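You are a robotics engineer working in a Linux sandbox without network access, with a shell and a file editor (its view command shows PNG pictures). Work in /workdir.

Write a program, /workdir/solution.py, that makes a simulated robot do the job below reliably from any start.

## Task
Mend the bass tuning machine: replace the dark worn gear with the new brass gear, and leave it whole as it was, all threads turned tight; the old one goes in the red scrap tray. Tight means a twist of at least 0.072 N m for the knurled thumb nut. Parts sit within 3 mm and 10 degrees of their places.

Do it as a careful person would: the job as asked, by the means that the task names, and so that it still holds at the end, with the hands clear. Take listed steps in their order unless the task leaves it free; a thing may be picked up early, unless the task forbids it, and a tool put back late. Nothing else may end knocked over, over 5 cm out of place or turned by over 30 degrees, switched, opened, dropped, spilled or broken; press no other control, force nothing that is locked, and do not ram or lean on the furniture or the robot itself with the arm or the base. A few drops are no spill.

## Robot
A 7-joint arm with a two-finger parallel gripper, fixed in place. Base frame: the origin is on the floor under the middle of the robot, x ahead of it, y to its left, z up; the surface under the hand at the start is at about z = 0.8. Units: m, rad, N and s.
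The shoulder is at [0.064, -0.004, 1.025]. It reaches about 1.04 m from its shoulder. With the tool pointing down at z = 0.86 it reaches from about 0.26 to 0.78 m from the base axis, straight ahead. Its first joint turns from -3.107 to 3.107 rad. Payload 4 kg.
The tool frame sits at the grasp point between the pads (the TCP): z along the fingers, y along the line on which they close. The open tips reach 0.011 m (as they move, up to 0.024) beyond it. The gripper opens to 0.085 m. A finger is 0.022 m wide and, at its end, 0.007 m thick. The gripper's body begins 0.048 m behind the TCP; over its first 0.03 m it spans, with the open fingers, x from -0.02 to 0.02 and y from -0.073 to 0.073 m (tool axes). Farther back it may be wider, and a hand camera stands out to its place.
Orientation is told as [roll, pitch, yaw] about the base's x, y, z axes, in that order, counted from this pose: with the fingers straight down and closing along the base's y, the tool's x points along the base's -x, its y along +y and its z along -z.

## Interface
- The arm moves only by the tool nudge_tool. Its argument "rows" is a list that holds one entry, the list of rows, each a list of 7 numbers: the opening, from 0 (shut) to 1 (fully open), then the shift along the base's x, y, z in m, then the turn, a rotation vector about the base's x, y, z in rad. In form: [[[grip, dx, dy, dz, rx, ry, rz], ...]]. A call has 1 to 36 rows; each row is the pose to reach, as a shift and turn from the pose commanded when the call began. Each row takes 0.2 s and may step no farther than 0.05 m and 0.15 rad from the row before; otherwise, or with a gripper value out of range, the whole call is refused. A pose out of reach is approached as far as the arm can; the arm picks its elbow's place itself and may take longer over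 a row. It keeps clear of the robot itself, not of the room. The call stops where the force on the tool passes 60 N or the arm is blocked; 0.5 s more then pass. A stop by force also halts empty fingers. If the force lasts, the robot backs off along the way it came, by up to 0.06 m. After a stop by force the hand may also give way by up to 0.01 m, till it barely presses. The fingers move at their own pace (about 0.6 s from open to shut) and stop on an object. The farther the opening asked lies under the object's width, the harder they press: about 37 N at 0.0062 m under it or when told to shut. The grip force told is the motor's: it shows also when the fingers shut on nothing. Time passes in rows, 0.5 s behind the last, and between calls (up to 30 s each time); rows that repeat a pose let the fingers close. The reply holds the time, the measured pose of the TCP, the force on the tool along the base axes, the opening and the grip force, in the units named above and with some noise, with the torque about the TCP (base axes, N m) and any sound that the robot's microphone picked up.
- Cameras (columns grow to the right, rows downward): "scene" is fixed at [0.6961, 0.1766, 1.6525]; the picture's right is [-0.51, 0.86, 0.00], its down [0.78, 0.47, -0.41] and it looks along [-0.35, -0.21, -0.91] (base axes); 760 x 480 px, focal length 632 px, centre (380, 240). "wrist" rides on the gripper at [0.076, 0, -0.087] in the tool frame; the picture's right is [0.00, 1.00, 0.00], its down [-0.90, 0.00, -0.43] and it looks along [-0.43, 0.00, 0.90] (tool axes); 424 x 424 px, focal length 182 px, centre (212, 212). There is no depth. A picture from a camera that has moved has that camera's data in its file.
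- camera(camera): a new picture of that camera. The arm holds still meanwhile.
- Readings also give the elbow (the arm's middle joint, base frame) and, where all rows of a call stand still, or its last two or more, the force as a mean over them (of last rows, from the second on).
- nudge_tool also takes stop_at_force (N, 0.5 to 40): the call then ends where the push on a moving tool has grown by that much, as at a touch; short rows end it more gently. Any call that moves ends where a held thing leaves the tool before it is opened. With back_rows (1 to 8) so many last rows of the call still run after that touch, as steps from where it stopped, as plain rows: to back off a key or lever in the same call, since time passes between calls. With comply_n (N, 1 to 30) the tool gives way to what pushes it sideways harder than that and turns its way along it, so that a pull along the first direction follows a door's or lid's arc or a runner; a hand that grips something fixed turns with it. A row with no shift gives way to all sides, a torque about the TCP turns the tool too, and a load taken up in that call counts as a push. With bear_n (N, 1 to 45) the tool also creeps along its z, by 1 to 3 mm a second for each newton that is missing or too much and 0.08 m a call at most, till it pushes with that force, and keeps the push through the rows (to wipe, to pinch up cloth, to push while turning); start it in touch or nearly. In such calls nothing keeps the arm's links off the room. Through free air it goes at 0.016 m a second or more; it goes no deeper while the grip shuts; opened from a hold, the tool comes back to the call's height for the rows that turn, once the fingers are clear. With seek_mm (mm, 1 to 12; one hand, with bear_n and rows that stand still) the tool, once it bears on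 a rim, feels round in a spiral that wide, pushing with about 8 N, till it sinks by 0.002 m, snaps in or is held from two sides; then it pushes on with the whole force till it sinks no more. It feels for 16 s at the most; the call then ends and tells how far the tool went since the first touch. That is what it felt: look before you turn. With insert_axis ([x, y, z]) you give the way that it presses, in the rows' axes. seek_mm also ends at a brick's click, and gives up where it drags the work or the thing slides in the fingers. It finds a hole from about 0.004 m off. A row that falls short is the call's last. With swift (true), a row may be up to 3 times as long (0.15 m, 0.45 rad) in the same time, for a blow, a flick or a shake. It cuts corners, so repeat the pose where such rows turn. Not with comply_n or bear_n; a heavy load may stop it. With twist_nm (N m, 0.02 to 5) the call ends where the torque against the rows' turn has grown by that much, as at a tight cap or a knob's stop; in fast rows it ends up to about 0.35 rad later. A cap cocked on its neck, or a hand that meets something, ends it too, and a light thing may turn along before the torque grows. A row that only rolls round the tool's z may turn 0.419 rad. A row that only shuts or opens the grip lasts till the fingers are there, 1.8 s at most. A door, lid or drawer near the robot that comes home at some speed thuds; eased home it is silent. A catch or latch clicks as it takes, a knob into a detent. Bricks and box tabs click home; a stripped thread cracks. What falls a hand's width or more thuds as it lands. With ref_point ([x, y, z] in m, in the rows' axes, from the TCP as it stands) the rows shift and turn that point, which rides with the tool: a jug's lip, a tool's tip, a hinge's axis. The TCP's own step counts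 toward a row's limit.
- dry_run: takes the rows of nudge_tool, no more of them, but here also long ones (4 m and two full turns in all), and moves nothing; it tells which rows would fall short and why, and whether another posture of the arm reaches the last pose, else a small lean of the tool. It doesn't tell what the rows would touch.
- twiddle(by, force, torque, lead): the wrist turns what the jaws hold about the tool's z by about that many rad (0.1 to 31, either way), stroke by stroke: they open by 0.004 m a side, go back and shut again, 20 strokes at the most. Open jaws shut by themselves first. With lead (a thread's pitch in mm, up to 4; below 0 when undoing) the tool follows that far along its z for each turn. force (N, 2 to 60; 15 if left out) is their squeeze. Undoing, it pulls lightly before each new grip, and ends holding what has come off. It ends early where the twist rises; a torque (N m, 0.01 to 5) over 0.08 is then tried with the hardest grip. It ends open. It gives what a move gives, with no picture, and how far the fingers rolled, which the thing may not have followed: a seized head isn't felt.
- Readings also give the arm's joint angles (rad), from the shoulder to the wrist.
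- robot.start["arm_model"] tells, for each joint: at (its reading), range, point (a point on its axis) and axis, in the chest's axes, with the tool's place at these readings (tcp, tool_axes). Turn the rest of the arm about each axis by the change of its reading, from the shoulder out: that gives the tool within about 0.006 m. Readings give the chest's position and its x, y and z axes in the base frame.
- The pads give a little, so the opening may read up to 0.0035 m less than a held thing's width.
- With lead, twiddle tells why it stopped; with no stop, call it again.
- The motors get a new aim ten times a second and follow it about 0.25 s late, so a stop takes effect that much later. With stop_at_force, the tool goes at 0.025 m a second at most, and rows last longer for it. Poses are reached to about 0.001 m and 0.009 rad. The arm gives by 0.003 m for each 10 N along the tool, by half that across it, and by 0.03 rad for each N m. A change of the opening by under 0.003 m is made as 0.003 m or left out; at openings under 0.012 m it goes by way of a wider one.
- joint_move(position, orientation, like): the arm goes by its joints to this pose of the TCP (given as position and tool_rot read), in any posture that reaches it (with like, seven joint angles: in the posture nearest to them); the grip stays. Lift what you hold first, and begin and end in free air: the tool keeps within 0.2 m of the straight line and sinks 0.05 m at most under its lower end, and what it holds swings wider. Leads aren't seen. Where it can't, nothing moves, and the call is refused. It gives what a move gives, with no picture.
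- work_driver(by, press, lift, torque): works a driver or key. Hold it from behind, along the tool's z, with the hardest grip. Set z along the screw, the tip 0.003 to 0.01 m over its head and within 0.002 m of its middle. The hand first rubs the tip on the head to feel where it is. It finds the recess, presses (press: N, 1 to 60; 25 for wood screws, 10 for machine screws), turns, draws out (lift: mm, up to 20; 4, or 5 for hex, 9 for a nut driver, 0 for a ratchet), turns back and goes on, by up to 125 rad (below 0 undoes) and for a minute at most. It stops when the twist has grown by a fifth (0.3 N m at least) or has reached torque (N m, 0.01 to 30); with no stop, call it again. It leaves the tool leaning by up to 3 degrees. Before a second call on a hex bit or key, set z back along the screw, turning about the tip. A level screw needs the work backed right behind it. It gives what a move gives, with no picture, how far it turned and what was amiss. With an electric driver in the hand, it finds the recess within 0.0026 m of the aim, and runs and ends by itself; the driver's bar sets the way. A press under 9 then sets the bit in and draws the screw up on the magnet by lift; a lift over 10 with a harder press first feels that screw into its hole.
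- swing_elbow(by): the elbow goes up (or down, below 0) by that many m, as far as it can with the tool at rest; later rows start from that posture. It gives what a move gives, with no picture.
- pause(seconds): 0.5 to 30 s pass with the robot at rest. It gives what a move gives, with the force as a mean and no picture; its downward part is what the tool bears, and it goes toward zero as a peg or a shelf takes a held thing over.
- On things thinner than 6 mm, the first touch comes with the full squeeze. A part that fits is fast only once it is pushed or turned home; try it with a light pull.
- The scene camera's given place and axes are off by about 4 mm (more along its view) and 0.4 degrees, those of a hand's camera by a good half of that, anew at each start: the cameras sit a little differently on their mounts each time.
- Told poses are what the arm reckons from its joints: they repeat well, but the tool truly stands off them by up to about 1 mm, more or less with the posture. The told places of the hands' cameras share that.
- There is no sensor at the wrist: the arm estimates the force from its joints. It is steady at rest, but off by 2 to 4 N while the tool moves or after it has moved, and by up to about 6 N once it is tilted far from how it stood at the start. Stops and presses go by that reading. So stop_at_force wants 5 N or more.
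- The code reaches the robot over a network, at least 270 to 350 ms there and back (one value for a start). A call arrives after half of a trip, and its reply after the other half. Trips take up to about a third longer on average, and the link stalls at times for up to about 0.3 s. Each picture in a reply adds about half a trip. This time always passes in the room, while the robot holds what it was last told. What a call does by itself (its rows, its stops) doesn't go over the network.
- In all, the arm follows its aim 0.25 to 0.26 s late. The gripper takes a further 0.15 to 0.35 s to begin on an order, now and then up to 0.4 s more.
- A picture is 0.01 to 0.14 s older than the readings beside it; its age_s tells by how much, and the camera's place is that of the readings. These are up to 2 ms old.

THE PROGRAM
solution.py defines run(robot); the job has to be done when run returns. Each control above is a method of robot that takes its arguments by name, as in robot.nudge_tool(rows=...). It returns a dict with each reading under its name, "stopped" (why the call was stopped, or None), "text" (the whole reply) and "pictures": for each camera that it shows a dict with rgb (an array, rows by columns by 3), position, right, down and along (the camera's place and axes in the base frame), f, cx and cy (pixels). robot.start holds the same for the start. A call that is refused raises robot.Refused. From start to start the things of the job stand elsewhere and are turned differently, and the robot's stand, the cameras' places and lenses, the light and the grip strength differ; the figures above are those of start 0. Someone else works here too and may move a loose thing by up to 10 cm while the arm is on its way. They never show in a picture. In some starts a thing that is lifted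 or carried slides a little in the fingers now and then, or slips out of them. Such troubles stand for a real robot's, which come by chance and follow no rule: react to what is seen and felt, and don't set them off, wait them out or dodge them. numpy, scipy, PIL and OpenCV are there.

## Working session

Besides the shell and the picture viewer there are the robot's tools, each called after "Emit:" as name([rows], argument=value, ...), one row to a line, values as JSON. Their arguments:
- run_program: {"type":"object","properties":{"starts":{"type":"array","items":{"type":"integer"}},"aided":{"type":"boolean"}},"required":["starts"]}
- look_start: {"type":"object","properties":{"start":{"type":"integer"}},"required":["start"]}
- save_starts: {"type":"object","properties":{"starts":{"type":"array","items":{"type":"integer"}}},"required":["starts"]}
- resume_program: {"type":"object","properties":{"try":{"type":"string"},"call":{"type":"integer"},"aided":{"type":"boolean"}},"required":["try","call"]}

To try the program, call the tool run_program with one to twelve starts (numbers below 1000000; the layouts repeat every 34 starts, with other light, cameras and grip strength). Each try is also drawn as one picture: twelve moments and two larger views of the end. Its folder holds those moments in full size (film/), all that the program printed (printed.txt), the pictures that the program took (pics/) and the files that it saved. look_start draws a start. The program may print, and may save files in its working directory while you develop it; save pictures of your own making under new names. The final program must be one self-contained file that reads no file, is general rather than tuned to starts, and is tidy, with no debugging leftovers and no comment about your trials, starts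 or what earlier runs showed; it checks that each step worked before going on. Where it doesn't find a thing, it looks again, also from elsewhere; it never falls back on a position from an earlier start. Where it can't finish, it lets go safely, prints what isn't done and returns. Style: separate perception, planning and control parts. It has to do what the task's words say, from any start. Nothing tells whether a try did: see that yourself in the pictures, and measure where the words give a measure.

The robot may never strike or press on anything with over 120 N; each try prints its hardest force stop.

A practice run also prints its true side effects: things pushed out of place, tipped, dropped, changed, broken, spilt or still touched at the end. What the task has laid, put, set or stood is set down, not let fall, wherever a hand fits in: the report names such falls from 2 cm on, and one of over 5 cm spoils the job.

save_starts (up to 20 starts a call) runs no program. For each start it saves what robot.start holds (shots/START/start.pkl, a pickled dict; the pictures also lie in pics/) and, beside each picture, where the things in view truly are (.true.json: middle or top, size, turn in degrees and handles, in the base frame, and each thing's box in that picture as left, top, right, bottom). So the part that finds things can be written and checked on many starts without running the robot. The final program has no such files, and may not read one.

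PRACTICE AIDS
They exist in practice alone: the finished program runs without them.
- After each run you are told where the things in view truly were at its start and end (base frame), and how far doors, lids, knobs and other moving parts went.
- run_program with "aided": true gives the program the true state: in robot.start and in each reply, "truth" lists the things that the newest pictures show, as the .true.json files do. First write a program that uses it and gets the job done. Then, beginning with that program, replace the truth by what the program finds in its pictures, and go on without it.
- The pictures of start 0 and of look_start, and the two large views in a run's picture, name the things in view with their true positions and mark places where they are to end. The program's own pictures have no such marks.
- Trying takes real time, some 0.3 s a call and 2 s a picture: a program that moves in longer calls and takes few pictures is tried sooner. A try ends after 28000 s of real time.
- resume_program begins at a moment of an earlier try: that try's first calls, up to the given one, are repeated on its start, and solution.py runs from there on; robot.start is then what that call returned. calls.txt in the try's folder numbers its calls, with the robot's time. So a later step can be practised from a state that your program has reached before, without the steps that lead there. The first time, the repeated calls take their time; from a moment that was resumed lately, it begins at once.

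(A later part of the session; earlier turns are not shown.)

Emit:
run_program(starts=[141,143,145,147,149,151,153,155,157,161,163,167], aided=true)

```text
start 141: the program ran to its end; ended at 975 s after 294 calls; force stops 0; side effects: none; picture: runs/039_start141/film.png
truly, at the start (base frame, m): new brass gear middle [0.622, -0.285, 0.805], turned 32.0 degrees; knurled thumb nut middle [0.715, -0.13, 0.864], turned -90.0 degrees; dark worn gear middle [0.715, -0.13, 0.848], turned -90.0 degrees; scrap top [0.708, 0.068, 0.804], turned -108.0 degrees
truly, at the end (base frame, m): new brass gear middle [0.715, -0.13, 0.848], turned 88.0 degrees; white thrust washer middle [0.715, -0.13, 0.856], turned -102.0 degrees; knurled thumb nut middle [0.715, -0.13, 0.864], turned -89.0 degrees; dark worn gear middle [0.71, 0.069, 0.808], turned -90.0 degrees; scrap top [0.708, 0.068, 0.804], turned -108.0 degrees; third tuning peg middle [0.798, -0.033, 0.833], turned to -0.0 degrees (shut 0.0, open 360.0); red scrap tray middle [0.708, 0.068, 0.81], turned -108.0 degrees; second tuning peg middle [0.798, 0.001, 0.833], turned to -0.0 degrees (shut 0.0, open 360.0); first tuning peg middle [0.798, 0.035, 0.833], turned to -0.0 degrees (shut 0.0, open 360.0); black test probe middle [0.845, -0.17, 0.806], turned -90.0 degrees; red test probe middle [0.845, -0.25, 0.806], turned -90.0 degrees; sixth tuning peg middle [0.902, -0.033, 0.833], turned to 0.0 degrees (shut 0.0, open 360.0); fifth tuning peg middle [0.902, 0.001, 0.833], turned to 0.0 degrees (shut 0.0, open 360.0); fourth tuning peg middle [0.902, 0.035, 0.833], turned to 0.0 degrees (shut 0.0, open 360.0); cork-faced neck rest middle [0.85, 0.15, 0.818], turned -90.0 degrees
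truly, parts that move: third tuning peg turns from 0 (shut) to 360 (open) degrees: -0 at the start, -0 to -0 on the way, -0 at the end; second tuning peg turns from 0 (shut) to 360 (open) degrees: -0 at the start, -0 to -0 on the way, -0 at the end; first tuning peg turns from 0 (shut) to 360 (open) degrees: -0 at the start, -0 to -0 on the way, -0 at the end; sixth tuning peg turns from 0 (shut) to 360 (open) degrees: 0 at the start, 0 to 0 on the way, 0 at the end; fifth tuning peg turns from 0 (shut) to 360 (open) degrees: 0 at the start, 0 to 0 on the way, 0 at the end; fourth tuning peg turns from 0 (shut) to 360 (open) degrees: 0 at the start, 0 to 0 on the way, 0 at the end; third string post turns from 0 (shut) to 360 (open) degrees: -0 at the start, -0 to -0 on the way, -0 at the end; first string post turns from 0 (shut) to 360 (open) degrees: -0 at the start, -0 to -0 on the way, -0 at the end
The thumb nut got away; finding it again.
The thumb nut got away; finding it again.
The washer got away; finding it again.
The washer got away; finding it again.
The brass gear got away; finding it again.
The brass gear got away; finding it again.
Done: the brass gear is in, the nut is tight and the worn gear lies in the tray.

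start 143: the program ran to its end; ended at 921 s after 272 calls; force stops 0; side effects: none; picture: runs/039_start143/film.png
truly, at the start (base frame, m): new brass gear middle [0.533, -0.15, 0.805], turned -61.0 degrees; white thrust washer middle [0.665, -0.13, 0.856], turned -90.0 degrees; knurled thumb nut middle [0.665, -0.13, 0.864], turned -90.0 degrees; dark worn gear middle [0.665, -0.13, 0.848], turned -90.0 degrees; scrap top [0.706, 0.049, 0.804], turned -96.0 degrees
truly, at the end (base frame, m): new brass gear middle [0.665, -0.13, 0.848], turned -2.0 degrees; white thrust washer middle [0.665, -0.13, 0.856], turned -38.0 degrees; knurled thumb nut middle [0.665, -0.13, 0.864], turned 12.0 degrees; dark worn gear middle [0.715, 0.024, 0.808], turned -90.0 degrees; scrap top [0.706, 0.049, 0.804], turned -96.0 degrees; third tuning peg middle [0.748, -0.033, 0.833], turned to -0.0 degrees (shut 0.0, open 360.0); second tuning peg middle [0.748, 0.001, 0.833], turned to -0.0 degrees (shut 0.0, open 360.0); red scrap tray middle [0.706, 0.049, 0.81], turned -96.0 degrees; first tuning peg middle [0.748, 0.035, 0.833], turned to -0.0 degrees (shut 0.0, open 360.0); black test probe middle [0.795, -0.17, 0.806], turned -90.0 degrees; red test probe middle [0.795, -0.25, 0.806], turned -90.0 degrees; nine volt battery middle [0.748, -0.35, 0.808], turned 180.0 degrees; sixth tuning peg middle [0.852, -0.033, 0.833], turned to 0.0 degrees (shut 0.0, open 360.0); fifth tuning peg middle [0.852, 0.001, 0.833], turned to 0.0 degrees (shut 0.0, open 360.0); fourth tuning peg middle [0.852, 0.035, 0.833], turned to 0.0 degrees (shut 0.0, open 360.0); cork-faced neck rest middle [0.8, 0.15, 0.818], turned -90.0 degrees
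truly, parts that move: third tuning peg turns from 0 (shut) to 360 (open) degrees: -0 at the start, -0 to -0 on the way, -0 at the end; second tuning peg turns from 0 (shut) to 360 (open) degrees: -0 at the start, -0 to -0 on the way, -0 at the end; first tuning peg turns from 0 (shut) to 360 (open) degrees: -0 at the start, -0 to -0 on the way, -0 at the end; sixth tuning peg turns from 0 (shut) to 360 (open) degrees: 0 at the start, 0 to 0 on the way, 0 at the end; fifth tuning peg turns from 0 (shut) to 360 (open) degrees: 0 at the start, 0 to 0 on the way, 0 at the end; fourth tuning peg turns from 0 (shut) to 360 (open) degrees: 0 at the start, 0 to 0 on the way, 0 at the end; first string post turns from 0 (shut) to 360 (open) degrees: -0 at the start, -0 to -0 on the way, -0 at the end; sixth string post turns from 0 (shut) to 360 (open) degrees: 0 at the start, 0 to 0 on the way, 0 at the end
The thumb nut got away; finding it again.
The washer got away; finding it again.
The worn gear got away; finding it again.
The brass gear got away; finding it again.
The brass gear got away; finding it again.
The washer got away; finding it again.
Done: the brass gear is in, the nut is tight and the worn gear lies in the tray.

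start 145: the program ran to its end; ended at 941 s after 281 calls; force stops 0; side effects: none; picture: runs/039_start145/film.png
truly, at the start (base frame, m): new brass gear middle [0.636, -0.105, 0.805], turned -130.0 degrees; knurled thumb nut middle [0.665, 0.02, 0.864], turned -90.0 degrees; dark worn gear middle [0.665, 0.02, 0.848], turned -90.0 degrees; scrap top [0.714, 0.163, 0.804], turned -59.0 degrees
truly, at the end (base frame, m): new brass gear middle [0.665, 0.02, 0.848], turned -180.0 degrees; white thrust washer middle [0.666, 0.02, 0.856], turned -116.0 degrees; knurled thumb nut middle [0.665, 0.02, 0.864], turned 140.0 degrees; dark worn gear middle [0.703, 0.175, 0.808], turned -89.0 degrees; scrap top [0.714, 0.163, 0.804], turned -59.0 degrees; third tuning peg middle [0.748, 0.117, 0.833], turned to -0.0 degrees (shut 0.0, open 360.0); red scrap tray middle [0.714, 0.163, 0.81], turned -59.0 degrees; second tuning peg middle [0.748, 0.151, 0.833], turned to -0.0 degrees (shut 0.0, open 360.0); first tuning peg middle [0.748, 0.185, 0.833], turned to -0.0 degrees (shut 0.0, open 360.0); black test probe middle [0.795, -0.02, 0.806], turned -90.0 degrees; red test probe middle [0.795, -0.1, 0.806], turned -90.0 degrees; nine volt battery middle [0.748, -0.2, 0.808], turned -180.0 degrees; fourth tuning peg middle [0.852, 0.185, 0.833], turned to 0.0 degrees (shut 0.0, open 360.0); cork-faced neck rest middle [0.8, 0.3, 0.818], turned -90.0 degrees
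truly, parts that move: third tuning peg turns from 0 (shut) to 360 (open) degrees: -0 at the start, -0 to -0 on the way, -0 at the end; second tuning peg turns from 0 (shut) to 360 (open) degrees: -0 at the start, -0 to -0 on the way, -0 at the end; first tuning peg turns from 0 (shut) to 360 (open) degrees: -0 at the start, -0 to -0 on the way, -0 at the end; fourth tuning peg turns from 0 (shut) to 360 (open) degrees: 0 at the start, 0 to 0 on the way, 0 at the end; third string post turns from 0 (shut) to 360 (open) degrees: -0 at the start, -0 to -0 on the way, -0 at the end; second string post turns from 0 (shut) to 360 (open) degrees: -0 at the start, -0 to -0 on the way, -0 at the end; sixth string post turns from 0 (shut) to 360 (open) degrees: 0 at the start, 0 to 0 on the way, 0 at the end; fifth string post turns from 0 (shut) to 360 (open) degrees: 0 at the start, 0 to 0 on the way, 0 at the end
The thumb nut got away; finding it again.
The thumb nut got away; finding it again.
The washer got away; finding it again.
The worn gear got away; finding it again.
The worn gear got away; finding it again.
Done: the brass gear is in, the nut is tight and the worn gear lies in the tray.

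start 147: the program ran to its end; ended at 953 s after 285 calls; force stops 0; side effects: none; picture: runs/039_start147/film.png
truly, at the start (base frame, m): new brass gear middle [0.646, 0.3, 0.805], turned 114.0 degrees; white thrust washer middle [0.562, 0.379, 0.856], turned -45.0 degrees; knurled thumb nut middle [0.562, 0.379, 0.864], turned -45.0 degrees; dark worn gear middle [0.562, 0.379, 0.848], turned -45.0 degrees; scrap top [0.436, 0.506, 0.804], turned -30.0 degrees; red scrap tray middle [0.436, 0.506, 0.81], turned -30.0 degrees; first tuning peg middle [0.504, 0.554, 0.833], turned to -0.0 degrees (shut 0.0, open 360.0); second tuning peg middle [0.528, 0.53, 0.833], turned to -0.0 degrees (shut 0.0, open 360.0); third tuning peg middle [0.552, 0.506, 0.833], turned to -0.0 degrees (shut 0.0, open 360.0)
truly, at the end (base frame, m): new brass gear middle [0.562, 0.379, 0.848], turned 43.0 degrees; white thrust washer middle [0.563, 0.379, 0.856], turned -45.0 degrees; knurled thumb nut middle [0.562, 0.379, 0.864], turned -6.0 degrees; dark worn gear middle [0.437, 0.507, 0.808], turned -136.0 degrees; scrap top [0.437, 0.506, 0.804], turned -30.0 degrees; third tuning peg middle [0.552, 0.506, 0.833], turned to -0.0 degrees (shut 0.0, open 360.0); red scrap tray middle [0.437, 0.506, 0.81], turned -30.0 degrees; second tuning peg middle [0.528, 0.53, 0.833], turned to -0.0 degrees (shut 0.0, open 360.0); first tuning peg middle [0.504, 0.554, 0.833], turned to -0.0 degrees (shut 0.0, open 360.0); black test probe middle [0.682, 0.442, 0.806], turned -45.0 degrees; red test probe middle [0.739, 0.386, 0.806], turned -45.0 degrees; nine volt battery middle [0.776, 0.282, 0.808], turned -135.0 degrees; sixth tuning peg middle [0.625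, 0.579, 0.833], turned to 0.0 degrees (shut 0.0, open 360.0); fifth tuning peg middle [0.601, 0.603, 0.833], turned to 0.0 degrees (shut 0.0, open 360.0); fourth tuning peg middle [0.577, 0.627, 0.833], turned to 0.0 degrees (shut 0.0, open 360.0); cork-faced neck rest middle [0.459, 0.672, 0.818], turned -45.0 degrees
truly, parts that move: first tuning peg turns from 0 (shut) to 360 (open) degrees: -0 at the start, -0 to -0 on the way, -0 at the end; second tuning peg turns from 0 (shut) to 360 (open) degrees: -0 at the start, -0 to -0 on the way, -0 at the end; third tuning peg turns from 0 (shut) to 360 (open) degrees: -0 at the start, -0 to -0 on the way, -0 at the end; sixth tuning peg turns from 0 (shut) to 360 (open) degrees: 0 at the start, 0 to 0 on the way, 0 at the end; fifth tuning peg turns from 0 (shut) to 360 (open) degrees: 0 at the start, 0 to 0 on the way, 0 at the end; fourth tuning peg turns from 0 (shut) to 360 (open) degrees: 0 at the start, 0 to 0 on the way, 0 at the end; third string post turns from 0 (shut) to 360 (open) degrees: -0 at the start, -0 to -0 on the way, -0 at the end; sixth string post turns from 0 (shut) to 360 (open) degrees: 0 at the start, 0 to 0 on the way, 0 at the end
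The thumb nut got away; finding it again.
The washer got away; finding it again.
The worn gear got away; finding it again.
The worn gear got away; finding it again.
The worn gear got away; finding it again.
Done: the brass gear is in, the nut is tight and the worn gear lies in the tray.

start 149: the program ran to its end; ended at 977 s after 299 calls; force stops 0; side effects: none; picture: runs/039_start149/film.png
truly, at the start (base frame, m): new brass gear middle [0.568, 0.02, 0.805], turned 0.0 degrees; white thrust washer middle [0.665, 0.02, 0.856], turned -90.0 degrees; knurled thumb nut middle [0.665, 0.02, 0.864], turned -90.0 degrees; dark worn gear middle [0.665, 0.02, 0.848], turned -90.0 degrees; scrap top [0.673, 0.164, 0.804], turned -111.0 degrees
truly, at the end (base frame, m): new brass gear middle [0.665, 0.02, 0.848], turned -2.0 degrees; white thrust washer middle [0.665, 0.02, 0.856], turned 177.0 degrees; knurled thumb nut middle [0.665, 0.02, 0.864], turned -82.0 degrees; dark worn gear middle [0.679, 0.165, 0.808], turned -90.0 degrees; scrap top [0.673, 0.163, 0.804], turned -111.0 degrees; red scrap tray middle [0.673, 0.163, 0.81], turned -111.0 degrees; third tuning peg middle [0.748, 0.117, 0.833], turned to -0.0 degrees (shut 0.0, open 360.0); second tuning peg middle [0.748, 0.151, 0.833], turned to -0.0 degrees (shut 0.0, open 360.0); first tuning peg middle [0.748, 0.185, 0.833], turned to -0.0 degrees (shut 0.0, open 360.0); nine volt battery middle [0.748, -0.2, 0.808], turned 180.0 degrees; sixth tuning peg middle [0.852, 0.117, 0.833], turned to 0.0 degrees (shut 0.0, open 360.0); fifth tuning peg middle [0.852, 0.151, 0.833], turned to 0.0 degrees (shut 0.0, open 360.0); fourth tuning peg middle [0.852, 0.185,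 0.833], turned to 0.0 degrees (shut 0.0, open 360.0); cork-faced neck rest middle [0.8, 0.3, 0.818], turned -90.0 degrees
truly, parts that move: third tuning peg turns from 0 (shut) to 360 (open) degrees: -0 at the start, -0 to -0 on the way, -0 at the end; second tuning peg turns from 0 (shut) to 360 (open) degrees: -0 at the start, -0 to -0 on the way, -0 at the end; sixth tuning peg turns from 0 (shut) to 360 (open) degrees: 0 at the start, 0 to 0 on the way, 0 at the end; first tuning peg turns from 0 (shut) to 360 (open) degrees: -0 at the start, -0 to -0 on the way, -0 at the end; fifth tuning peg turns from 0 (shut) to 360 (open) degrees: 0 at the start, 0 to 0 on the way, 0 at the end; fourth tuning peg turns from 0 (shut) to 360 (open) degrees: 0 at the start, 0 to 0 on the way, 0 at the end; third string post turns from 0 (shut) to 360 (open) degrees: -0 at the start, -0 to -0 on the way, -0 at the end; second string post turns from 0 (shut) to 360 (open) degrees: -0 at the start, -0 to -0 on the way, -0 at the end
The thumb nut got away; finding it again.
The washer got away; finding it again.
The washer got away; finding it again.
The worn gear got away; finding it again.
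The worn gear got away; finding it again.
The brass gear got away; finding it again.
Done: the brass gear is in, the nut is tight and the worn gear lies in the tray.

start 151: the program ran to its end; ended at 680 s after 234 calls; force stops 0; side effects: none; picture: runs/039_start151/film.png
truly, at the start (base frame, m): new brass gear middle [0.63, -0.267, 0.805], turned 136.0 degrees; white thrust washer middle [0.715, -0.18, 0.856], turned -90.0 degrees; knurled thumb nut middle [0.715, -0.18, 0.864], turned -90.0 degrees; dark worn gear middle [0.715, -0.18, 0.848], turned -90.0 degrees; scrap top [0.706, 0.001, 0.804], turned -59.0 degrees; red scrap tray middle [0.706, 0.001, 0.81], turned -59.0 degrees; first tuning peg middle [0.798, -0.015, 0.833], turned to -0.0 degrees (shut 0.0, open 360.0); second tuning peg middle [0.798, -0.049, 0.833], turned to -0.0 degrees (shut 0.0, open 360.0); third tuning peg middle [0.798, -0.083, 0.833], turned to -0.0 degrees (shut 0.0, open 360.0)
truly, at the end (base frame, m): new brass gear middle [0.63, -0.267, 0.805], turned 136.0 degrees; white thrust washer middle [0.617, -0.127, 0.803], turned 113.0 degrees; knurled thumb nut middle [0.604, -0.179, 0.805], turned -137.0 degrees; dark worn gear middle [0.715, -0.18, 0.849], turned -90.0 degrees; scrap top [0.706, 0.001, 0.804], turned -59.0 degrees; third tuning peg middle [0.798, -0.083, 0.833], turned to -0.0 degrees (shut 0.0, open 360.0); red scrap tray middle [0.706, 0.001, 0.81], turned -59.0 degrees; third string post middle [0.829, -0.083, 0.857], turned to -0.0 degrees (shut 0.0, open 360.0); second tuning peg middle [0.798, -0.049, 0.833], turned to -0.0 degrees (shut 0.0, open 360.0); first tuning peg middle [0.798, -0.015, 0.833], turned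 to -0.0 degrees (shut 0.0, open 360.0); black test probe middle [0.845, -0.22, 0.806], turned -90.0 degrees; sixth string post middle [0.871, -0.083, 0.857], turned to 0.0 degrees (shut 0.0, open 360.0); fifth string post middle [0.871, -0.049, 0.857], turned to 0.0 degrees (shut 0.0, open 360.0); red test probe middle [0.845, -0.3, 0.806], turned -90.0 degrees; nine volt battery middle [0.798, -0.4, 0.808], turned 180.0 degrees; sixth tuning peg middle [0.902, -0.083, 0.833], turned to 0.0 degrees (shut 0.0, open 360.0)
truly, parts that move: first tuning peg turns from 0 (shut) to 360 (open) degrees: -0 at the start, -0 to -0 on the way, -0 at the end; second tuning peg turns from 0 (shut) to 360 (open) degrees: -0 at the start, -0 to -0 on the way, -0 at the end; third tuning peg turns from 0 (shut) to 360 (open) degrees: -0 at the start, -0 to -0 on the way, -0 at the end; third string post turns from 0 (shut) to 360 (open) degrees: -0 at the start, -0 to -0 on the way, -0 at the end; sixth string post turns from 0 (shut) to 360 (open) degrees: 0 at the start, 0 to 0 on the way, 0 at the end; fifth string post turns from 0 (shut) to 360 (open) degrees: 0 at the start, 0 to 0 on the way, 0 at the end; sixth tuning peg turns from 0 (shut) to 360 (open) degrees: 0 at the start, 0 to 0 on the way, 0 at the end; fifth tuning peg turns from 0 (shut) to 360 (open) degrees: 0 at the start, 0 to 0 on the way, 0 at the end
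The thumb nut got away; finding it again.
The thumb nut got away; finding it again.
The washer got away; finding it again.
The washer got away; finding it again.
The washer got away; finding it again.
The washer got away; finding it again.
The washer got away; finding it again.
The washer got away; finding it again.
Stopped: the washer keeps getting away.
Not done: take off the washer; put the worn gear in the scrap tray; fit the brass gear; fit the washer; fit the thumb nut and turn it tight.

start 153: the program ran to its end; ended at 806 s after 219 calls; force stops 0; side effects: none; picture: runs/039_start153/film.png
truly, at the start (base frame, m): new brass gear middle [0.522, -0.298, 0.805], turned -7.0 degrees; white thrust washer middle [0.615, -0.08, 0.856], turned -90.0 degrees; knurled thumb nut middle [0.615, -0.08, 0.864], turned -90.0 degrees; dark worn gear middle [0.615, -0.08, 0.848], turned -90.0 degrees; scrap top [0.658, 0.063, 0.804], turned -58.0 degrees; red scrap tray middle [0.658, 0.063, 0.81], turned -58.0 degrees; first tuning peg middle [0.698, 0.085, 0.833], turned to -0.0 degrees (shut 0.0, open 360.0); second tuning peg middle [0.698, 0.051, 0.833], turned to -0.0 degrees (shut 0.0, open 360.0); third tuning peg middle [0.698, 0.017, 0.833], turned to -0.0 degrees (shut 0.0, open 360.0)
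truly, at the end (base frame, m): new brass gear middle [0.615, -0.08, 0.848], turned 0.0 degrees; white thrust washer middle [0.615, -0.08, 0.856], turned -90.0 degrees; knurled thumb nut middle [0.615, -0.08, 0.864], turned 87.0 degrees; dark worn gear middle [0.65, 0.074, 0.808], turned -90.0 degrees; scrap top [0.658, 0.063, 0.804], turned -58.0 degrees; red scrap tray middle [0.658, 0.063, 0.81], turned -58.0 degrees; second tuning peg middle [0.698, 0.051, 0.833], turned to -0.0 degrees (shut 0.0, open 360.0); first tuning peg middle [0.698, 0.085, 0.833], turned to -0.0 degrees (shut 0.0, open 360.0); black test probe middle [0.745, -0.12, 0.806], turned -90.0 degrees; red test probe middle [0.745, -0.2, 0.806], turned -90.0 degrees; nine volt battery middle [0.698, -0.3, 0.808], turned 180.0 degrees; sixth tuning peg middle [0.802, 0.017, 0.833], turned to 0.0 degrees (shut 0.0, open 360.0); fifth tuning peg middle [0.802, 0.051, 0.833], turned to 0.0 degrees (shut 0.0, open 360.0); fourth tuning peg middle [0.802, 0.085, 0.833], turned to 0.0 degrees (shut 0.0, open 360.0); cork-faced neck rest middle [0.75, 0.2, 0.818], turned -90.0 degrees
truly, parts that move: first tuning peg turns from 0 (shut) to 360 (open) degrees: -0 at the start, -0 to -0 on the way, -0 at the end; second tuning peg turns from 0 (shut) to 360 (open) degrees: -0 at the start, -0 to -0 on the way, -0 at the end; third tuning peg turns from 0 (shut) to 360 (open) degrees: -0 at the start, -0 to -0 on the way, -0 at the end; sixth tuning peg turns from 0 (shut) to 360 (open) degrees: 0 at the start, 0 to 0 on the way, 0 at the end; fifth tuning peg turns from 0 (shut) to 360 (open) degrees: 0 at the start, 0 to 0 on the way, 0 at the end; fourth tuning peg turns from 0 (shut) to 360 (open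) degrees: 0 at the start, 0 to 0 on the way, 0 at the end; third string post turns from 0 (shut) to 360 (open) degrees: -0 at the start, -0 to -0 on the way, -0 at the end; sixth string post turns from 0 (shut) to 360 (open) degrees: 0 at the start, 0 to 0 on the way, 0 at the end
The thumb nut got away; finding it again.
The brass gear got away; finding it again.
The washer got away; finding it again.
The thumb nut got away; finding it again.
Done: the brass gear is in, the nut is tight and the worn gear lies in the tray.

start 155: the program ran to its end; ended at 421 s after 114 calls; force stops 0; side effects: none; picture: runs/039_start155/film.png
truly, at the start (base frame, m): new brass gear middle [0.628, 0.012, 0.805], turned -177.0 degrees; white thrust washer middle [0.715, 0.02, 0.856], turned -90.0 degrees; knurled thumb nut middle [0.715, 0.02, 0.864], turned -90.0 degrees; dark worn gear middle [0.715, 0.02, 0.848], turned -90.0 degrees; scrap top [0.704, 0.186, 0.804], turned -72.0 degrees
truly, at the end (base frame, m): new brass gear middle [0.628, 0.012, 0.805], turned -177.0 degrees; white thrust washer middle [0.716, 0.02, 0.856], turned -89.0 degrees; knurled thumb nut middle [0.732, -0.027, 0.816], turned -157.0 degrees; dark worn gear middle [0.715, 0.02, 0.849], turned -90.0 degrees; scrap top [0.705, 0.188, 0.804], turned -71.0 degrees; red scrap tray middle [0.705, 0.188, 0.81], turned -71.0 degrees; third tuning peg middle [0.798, 0.117, 0.833], turned to -0.0 degrees (shut 0.0, open 360.0); second tuning peg middle [0.798, 0.151, 0.833], turned to -0.0 degrees (shut 0.0, open 360.0); first tuning peg middle [0.798, 0.185, 0.833], turned to -0.0 degrees (shut 0.0, open 360.0); black test probe middle [0.845, -0.02, 0.806],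 turned -90.0 degrees; red test probe middle [0.845, -0.1, 0.806], turned -90.0 degrees; nine volt battery middle [0.798, -0.2, 0.808], turned 180.0 degrees; sixth tuning peg middle [0.902, 0.117, 0.833], turned to 0.0 degrees (shut 0.0, open 360.0); fifth tuning peg middle [0.902, 0.151, 0.833], turned to 0.0 degrees (shut 0.0, open 360.0); fourth tuning peg middle [0.902, 0.185, 0.833], turned to 0.0 degrees (shut 0.0, open 360.0); cork-faced neck rest middle [0.85, 0.3, 0.818], turned -90.0 degrees
truly, parts that move: third tuning peg turns from 0 (shut) to 360 (open) degrees: -0 at the start, -0 to -0 on the way, -0 at the end; second tuning peg turns from 0 (shut) to 360 (open) degrees: -0 at the start, -0 to -0 on the way, -0 at the end; sixth tuning peg turns from 0 (shut) to 360 (open) degrees: 0 at the start, 0 to 0 on the way, 0 at the end; first tuning peg turns from 0 (shut) to 360 (open) degrees: -0 at the start, -0 to -0 on the way, -0 at the end; fifth tuning peg turns from 0 (shut) to 360 (open) degrees: 0 at the start, 0 to 0 on the way, 0 at the end; fourth tuning peg turns from 0 (shut) to 360 (open) degrees: 0 at the start, 0 to 0 on the way, 0 at the end; third string post turns from 0 (shut) to 360 (open) degrees: -0 at the start, -0 to -0 on the way, -0 at the end; second string post turns from 0 (shut) to 360 (open) degrees: -0 at the start, -0 to -0 on the way, -0 at the end
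The thumb nut got away; finding it again.
The thumb nut got away; finding it again.
Stopped: the thumb nut is nowhere to be seen.
Not done: take off the thumb nut; take off the washer; put the worn gear in the scrap tray; fit the brass gear; fit the washer; fit the thumb nut and turn it tight.

start 157: the program ran to its end; ended at 521 s after 163 calls; force stops 0; side effects: none; picture: runs/039_start157/film.png
truly, at the start (base frame, m): new brass gear middle [0.432, -0.06, 0.805], turned -72.0 degrees; knurled thumb nut middle [0.565, -0.03, 0.864], turned -90.0 degrees; dark worn gear middle [0.565, -0.03, 0.848], turned -90.0 degrees; scrap top [0.61, 0.114, 0.804], turned -99.0 degrees; first tuning peg middle [0.648, 0.135, 0.833], turned to -0.0 degrees (shut 0.0, open 360.0)
truly, at the end (base frame, m): new brass gear middle [0.432, -0.06, 0.805], turned -72.0 degrees; white thrust washer middle [0.565, -0.03, 0.856], turned -89.0 degrees; knurled thumb nut middle [0.469, 0.002, 0.808], turned -161.0 degrees; dark worn gear middle [0.565, -0.03, 0.849], turned -89.0 degrees; scrap top [0.61, 0.114, 0.804], turned -99.0 degrees; third tuning peg middle [0.648, 0.067, 0.833], turned to -0.0 degrees (shut 0.0, open 360.0); red scrap tray middle [0.61, 0.114, 0.81], turned -99.0 degrees; second tuning peg middle [0.648, 0.101, 0.833], turned to -0.0 degrees (shut 0.0, open 360.0); first tuning peg middle [0.648, 0.135, 0.833], turned to -0.0 degrees (shut 0.0, open 360.0); black test probe middle [0.695, -0.07, 0.806], turned -90.0 degrees; red test probe middle [0.695, -0.15, 0.806], turned -90.0 degrees; nine volt battery middle [0.648, -0.25, 0.808], turned 180.0 degrees; sixth tuning peg middle [0.752, 0.067, 0.833], turned to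 0.0 degrees (shut 0.0, open 360.0); fifth tuning peg middle [0.752, 0.101, 0.833], turned to 0.0 degrees (shut 0.0, open 360.0); fourth tuning peg middle [0.752, 0.135, 0.833], turned to 0.0 degrees (shut 0.0, open 360.0); cork-faced neck rest middle [0.7, 0.25, 0.818], turned -90.0 degrees
truly, parts that move: first tuning peg turns from 0 (shut) to 360 (open) degrees: -0 at the start, -0 to -0 on the way, -0 at the end; third tuning peg turns from 0 (shut) to 360 (open) degrees: -0 at the start, -0 to -0 on the way, -0 at the end; second tuning peg turns from 0 (shut) to 360 (open) degrees: -0 at the start, -0 to -0 on the way, -0 at the end; sixth tuning peg turns from 0 (shut) to 360 (open) degrees: 0 at the start, 0 to 0 on the way, 0 at the end; fifth tuning peg turns from 0 (shut) to 360 (open) degrees: 0 at the start, 0 to 0 on the way, 0 at the end; fourth tuning peg turns from 0 (shut) to 360 (open) degrees: 0 at the start, 0 to 0 on the way, 0 at the end; third string post turns from 0 (shut) to 360 (open) degrees: -0 at the start, -0 to -0 on the way, -0 at the end; sixth string post turns from 0 (shut) to 360 (open) degrees: 0 at the start, 0 to 0 on the way, 0 at the end
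The thumb nut got away; finding it again.
The thumb nut got away; finding it again.
The thumb nut got away; finding it again.
The thumb nut got away; finding it again.
The thumb nut got away; finding it again.
The thumb nut got away; finding it again.
Stopped: the thumb nut keeps getting away.
Not done: take off the thumb nut; take off the washer; put the worn gear in the scrap tray; fit the brass gear; fit the washer; fit the thumb nut and turn it tight.

start 161: the program ran to its end; ended at 870 s after 245 calls; force stops 0; side effects: none; picture: runs/039_start161/film.png
truly, at the start (base frame, m): new brass gear middle [0.652, -0.192, 0.805], turned 82.0 degrees; knurled thumb nut middle [0.615, -0.03, 0.864], turned -90.0 degrees; dark worn gear middle [0.615, -0.03, 0.848], turned -90.0 degrees; scrap top [0.675, 0.104, 0.804], turned -86.0 degrees; third tuning peg middle [0.698, 0.067, 0.833], turned to -0.0 degrees (shut 0.0, open 360.0); second tuning peg middle [0.698, 0.101, 0.833], turned to -0.0 degrees (shut 0.0, open 360.0); first tuning peg middle [0.698, 0.135, 0.833], turned to -0.0 degrees (shut 0.0, open 360.0); red scrap tray middle [0.675, 0.104, 0.81], turned -86.0 degrees; fifth string post middle [0.771, 0.101, 0.857], turned to 0.0 degrees (shut 0.0, open 360.0); sixth tuning peg middle [0.802, 0.067, 0.833], turned to 0.0 degrees (shut 0.0, open 360.0); fifth tuning peg middle [0.802, 0.101, 0.833], turned to 0.0 degrees (shut 0.0, open 360.0); fourth tuning peg middle [0.802, 0.135, 0.833], turned to 0.0 degrees (shut 0.0, open 360.0); cork-faced neck rest middle [0.75, 0.25, 0.818], turned -90.0 degrees; black test probe middle [0.745, -0.07, 0.806], turned -90.0 degrees
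truly, at the end (base frame, m): new brass gear middle [0.615, -0.03, 0.848], turned 85.0 degrees; white thrust washer middle [0.615, -0.031, 0.856], turned -123.0 degrees; knurled thumb nut middle [0.615, -0.03, 0.864], turned -106.0 degrees; dark worn gear middle [0.663, 0.108, 0.808], turned -90.0 degrees; scrap top [0.675, 0.104, 0.804], turned -86.0 degrees; third tuning peg middle [0.698, 0.067, 0.833], turned to -0.0 degrees (shut 0.0, open 360.0); second tuning peg middle [0.698, 0.101, 0.833], turned to -0.0 degrees (shut 0.0, open 360.0); red scrap tray middle [0.675, 0.104, 0.81], turned -86.0 degrees; first tuning peg middle [0.698, 0.135, 0.833], turned to -0.0 degrees (shut 0.0, open 360.0); black test probe middle [0.745, -0.07, 0.806], turned -90.0 degrees; fifth string post middle [0.771, 0.101, 0.857], turned to 0.0 degrees (shut 0.0, open 360.0); red test probe middle [0.745, -0.15, 0.806], turned -90.0 degrees; nine volt battery middle [0.698, -0.25, 0.808], turned 180.0 degrees; sixth tuning peg middle [0.802, 0.067, 0.833], turned to 0.0 degrees (shut 0.0, open 360.0); fifth tuning peg middle [0.802, 0.101, 0.833], turned to 0.0 degrees (shut 0.0, open 360.0); fourth tuning peg middle [0.802, 0.135, 0.833], turned to 0.0 degrees (shut 0.0, open 360.0)
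truly, parts that move: third tuning peg turns from 0 (shut) to 360 (open) degrees: -0 at the start, -0 to -0 on the way, -0 at the end; second tuning peg turns from 0 (shut) to 360 (open) degrees: -0 at the start, -0 to -0 on the way, -0 at the end; first tuning peg turns from 0 (shut) to 360 (open) degrees: -0 at the start, -0 to -0 on the way, -0 at the end; fifth string post turns from 0 (shut) to 360 (open) degrees: 0 at the start, 0 to 0 on the way, 0 at the end; sixth tuning peg turns from 0 (shut) to 360 (open) degrees: 0 at the start, 0 to 0 on the way, 0 at the end; fifth tuning peg turns from 0 (shut) to 360 (open) degrees: 0 at the start, 0 to 0 on the way, 0 at the end; fourth tuning peg turns from 0 (shut) to 360 (open) degrees: 0 at the start, 0 to 0 on the way, 0 at the end; third string post turns from 0 (shut) to 360 (open) degrees: -0 at the start, -0 to -0 on the way, -0 at the end
The washer got away; finding it again.
The washer got away; finding it again.
The washer got away; finding it again.
The brass gear got away; finding it again.
Done: the brass gear is in, the nut is tight and the worn gear lies in the tray.

start 163: the program ran to its end; ended at 1076 s after 346 calls; force stops 0; side effects: none; picture: runs/039_start163/film.png
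truly, at the start (base frame, m): new brass gear middle [0.602, -0.083, 0.805], turned -114.0 degrees; knurled thumb nut middle [0.715, -0.08, 0.864], turned -90.0 degrees; dark worn gear middle [0.715, -0.08, 0.848], turned -90.0 degrees; scrap top [0.745, 0.113, 0.804], turned -84.0 degrees
truly, at the end (base frame, m): new brass gear middle [0.715, -0.08, 0.848], turned -94.0 degrees; white thrust washer middle [0.714, -0.08, 0.856], turned -61.0 degrees; knurled thumb nut middle [0.715, -0.08, 0.864], turned -49.0 degrees; dark worn gear middle [0.745, 0.117, 0.808], turned -89.0 degrees; scrap top [0.745, 0.113, 0.804], turned -84.0 degrees; third tuning peg middle [0.798, 0.017, 0.833], turned to -0.0 degrees (shut 0.0, open 360.0); second tuning peg middle [0.798, 0.051, 0.833], turned to -0.0 degrees (shut 0.0, open 360.0); red scrap tray middle [0.745, 0.113, 0.81], turned -84.0 degrees; first tuning peg middle [0.798, 0.085, 0.833], turned to -0.0 degrees (shut 0.0, open 360.0); black test probe middle [0.845, -0.12, 0.806], turned -90.0 degrees; red test probe middle [0.845, -0.2, 0.806], turned -90.0 degrees; sixth tuning peg middle [0.902, 0.017, 0.833], turned to 0.0 degrees (shut 0.0, open 360.0); fifth tuning peg middle [0.902, 0.051, 0.833], turned to 0.0 degrees (shut 0.0, open 360.0); fourth tuning peg middle [0.902, 0.085, 0.833], turned to 0.0 degrees (shut 0.0, open 360.0); cork-faced neck rest middle [0.85, 0.2, 0.818], turned -90.0 degrees
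truly, parts that move: third tuning peg turns from 0 (shut) to 360 (open) degrees: -0 at the start, -0 to -0 on the way, -0 at the end; second tuning peg turns from 0 (shut) to 360 (open) degrees: -0 at the start, -0 to -0 on the way, -0 at the end; first tuning peg turns from 0 (shut) to 360 (open) degrees: -0 at the start, -0 to -0 on the way, -0 at the end; sixth tuning peg turns from 0 (shut) to 360 (open) degrees: 0 at the start, 0 to 0 on the way, 0 at the end; fifth tuning peg turns from 0 (shut) to 360 (open) degrees: 0 at the start, 0 to 0 on the way, 0 at the end; fourth tuning peg turns from 0 (shut) to 360 (open) degrees: 0 at the start, 0 to 0 on the way, 0 at the end; third string post turns from 0 (shut) to 360 (open) degrees: -0 at the start, -0 to -0 on the way, -0 at the end; sixth string post turns from 0 (shut) to 360 (open) degrees: 0 at the start, 0 to 0 on the way, 0 at the end
The thumb nut got away; finding it again.
The thumb nut got away; finding it again.
The thumb nut got away; finding it again.
The thumb nut got away; finding it again.
The washer got away; finding it again.
Done: the brass gear is in, the nut is tight and the worn gear lies in the tray.

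start 167: the program ran to its end; ended at 1007 s after 329 calls; force stops 0; side effects: none; picture: runs/039_start167/film.png
truly, at the start (base frame, m): new brass gear middle [0.469, -0.403, 0.805], turned -171.0 degrees; knurled thumb nut middle [0.615, -0.18, 0.864], turned -90.0 degrees; dark worn gear middle [0.615, -0.18, 0.848], turned -90.0 degrees; scrap top [0.685, -0.025, 0.804], turned -57.0 degrees
truly, at the end (base frame, m): new brass gear middle [0.615, -0.18, 0.848], turned -94.0 degrees; white thrust washer middle [0.615, -0.18, 0.856], turned -71.0 degrees; knurled thumb nut middle [0.615, -0.18, 0.864], turned -1.0 degrees; dark worn gear middle [0.652, -0.006, 0.808], turned -74.0 degrees; scrap top [0.682, -0.02, 0.804], turned -56.0 degrees; third tuning peg middle [0.698, -0.083, 0.833], turned to -0.0 degrees (shut 0.0, open 360.0); second tuning peg middle [0.698, -0.049, 0.833], turned to -0.0 degrees (shut 0.0, open 360.0); first tuning peg middle [0.698, -0.015, 0.833], turned to -0.0 degrees (shut 0.0, open 360.0); red scrap tray middle [0.682, -0.02, 0.81], turned -56.0 degrees; black test probe middle [0.745, -0.22, 0.806], turned -90.0 degrees; red test probe middle [0.745, -0.3, 0.806], turned -90.0 degrees; nine volt battery middle [0.698, -0.4, 0.808], turned 180.0 degrees; sixth tuning peg middle [0.802, -0.083, 0.833], turned to 0.0 degrees (shut 0.0, open 360.0); fifth tuning peg middle [0.802, -0.049, 0.833], turned to 0.0 degrees (shut 0.0, open 360.0); fourth tuning peg middle [0.802, -0.015, 0.833], turned to 0.0 degrees (shut 0.0, open 360.0); cork-faced neck rest middle [0.75, 0.1, 0.818], turned -90.0 degrees
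truly, parts that move: third tuning peg turns from 0 (shut) to 360 (open) degrees: -0 at the start, -0 to -0 on the way, -0 at the end; second tuning peg turns from 0 (shut) to 360 (open) degrees: -0 at the start, -0 to -0 on the way, -0 at the end; first tuning peg turns from 0 (shut) to 360 (open) degrees: -0 at the start, -0 to -0 on the way, -0 at the end; sixth tuning peg turns from 0 (shut) to 360 (open) degrees: 0 at the start, 0 to 0 on the way, 0 at the end; fifth tuning peg turns from 0 (shut) to 360 (open) degrees: 0 at the start, 0 to 0 on the way, 0 at the end; fourth tuning peg turns from 0 (shut) to 360 (open) degrees: 0 at the start, 0 to 0 on the way, 0 at the end; second string post turns from 0 (shut) to 360 (open) degrees: -0 at the start, -0 to -0 on the way, -0 at the end; first string post turns from 0 (shut) to 360 (open) degrees: -0 at the start, -0 to -0 on the way, -0 at the end
The thumb nut got away; finding it again.
The worn gear got away; finding it again.
The worn gear got away; finding it again.
The brass gear got away; finding it again.
The thumb nut got away; finding it again.
Done: the brass gear is in, the nut is tight and the worn gear lies in the tray.
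```

```bash
cd /workdir/dev; dev=1; python slips.py 039 | sed 's/039_start//' | grep -E "^(151|155|157)|REAL|FAIL" | cut -c1-130; python slips.py 039 | wc -l
```

```text
143 #127 inj dis old at [ 38 182  40] lands [ 39 183   8] -90/0 feel 0.0444 looks 2 picks 2 FAIL
143 #163 REAL fit new at [-130  -20   48] lands [-133  -20    5] -62/0 feel 0.0445 looks 1 picks 1 
149 #100 REAL tak washer at [-120   90   32] lands [-119   90    3] -114/0 feel 0.0533 looks 1 picks 1 
151 #33 inj tak nut at [-89  -4 106] lands [-74 -54   8] 176/90 feel 0.0589 looks 1 picks 1 
151 #54 inj tak nut at [-186    0  106] lands [-128   -6    5] -158/180 feel 0.0591 looks 2 picks 2 
151 #106 REAL tak washer at [-115   64  105] lands [-150   31    3] -21/0 feel 0.0531 looks 1 picks 1 
151 #128 inj tak washer at [-150   31  106] lands [-149   30    3] -35/0 feel 0.0531 looks 1 picks 1 
151 #152 inj tak washer at [-100   80   41] lands [-100   80    3] -28/0 feel 0.0531 looks 1 picks 1 
151 #177 inj tak washer at [-100   79   53] lands [-100   80    3] -16/0 feel 0.0534 looks 1 picks 1 
151 #201 REAL tak washer at [-120   57  104] lands [-154   25    3] -37/0 feel 0.0531 looks 1 picks 1 
151 #225 REAL tak washer at [-99  80 105] lands [-98  53   3] 113/180 feel 0.0532 looks 0 picks 0 FAIL
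155 #36 inj tak nut at [-126  -56  105] lands [-55 108   8] -7/90 feel 0.0592 looks 5 picks 1 
155 #68 inj tak nut at [-115  -80  105] lands [ 17 -47  16] -157/90 feel 0.0591 looks 7 picks 0 FAIL
157 #37 inj tak nut at [-111   60   61] lands [-112   61    5] 65/0 feel 0.0591 looks 1 picks 1 
157 #59 inj tak nut at [-186    0  106] lands [-126  -76    5] 7/180 feel 0.0590 looks 1 picks 1 
157 #85 inj tak nut at [-110   60  106] lands [-128   43    5] 73/180 feel 0.0590 looks 1 picks 1 
157 #110 inj tak nut at [-110   60   61] lands [-112   60    5] 63/180 feel 0.0590 looks 1 picks 1 
157 #132 REAL tak nut at [-187    0  106] lands [-176    9    5] 78/180 feel 0.0592 looks 1 picks 1 
157 #154 inj tak nut at [-110   60  105] lands [-97  33   8] -161/90 feel 0.0592 looks 0 picks 0 FAIL
167 #161 inj dis old at [ 43 173  61] lands [ 36 174   8] -74/0 feel 0.0444 looks 1 picks 1 FAIL
61
```

```bash
cd /workdir && ls && ls src dev && grep -n "ATTEMPTS" src/*.py && cat dev/build.sh
```

```text
dev
pics
runs
shots
solution.py
src
start0
view
dev:
P.py
aided.py
base.py
build.sh
crop.py
e1.py
e2.py
e3.py
exp.sh
fit1.py
fit2.py
geo.py
inj.sh
lg.sh
mont.py
pv.py
res.sh
sh.py
show.py
slide.py
slips.py
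sm.py
src_bak1
src_bak2
src_bak3
src_bak4
t1.py
t10.py
t11.py
t12.py
t13.py
t14.py
t15.py
t16.py
t17.py
t18.py
t2.py
t3.py
t4.py
t5.py
t6.py
t8.py
t9.py
tr.py

src:
a_model.py
b_perception.py
c_planning.py
d_control.py
z_dev.py
src/d_control.py:11:ATTEMPTS = 6
src/d_control.py:415:        for _ in range(ATTEMPTS):
src/d_control.py:491:        for _ in range(ATTEMPTS):
src/d_control.py:536:        for _ in range(ATTEMPTS):
src/d_control.py:569:        for _ in range(ATTEMPTS):
src/d_control.py:593:        for _ in range(ATTEMPTS):
#!/bin/bash
cd /workdir/src
if [ "$1" = final ]; then cat a_*.py b_*.py c_*.py d_*.py > ../solution.py; else cat a_*.py b_*.py c_*.py d_*.py z_dev.py > ../solution.py; fi
python -c "compile(open('../solution.py').read(),'s','exec')" && wc -l ../solution.py
```

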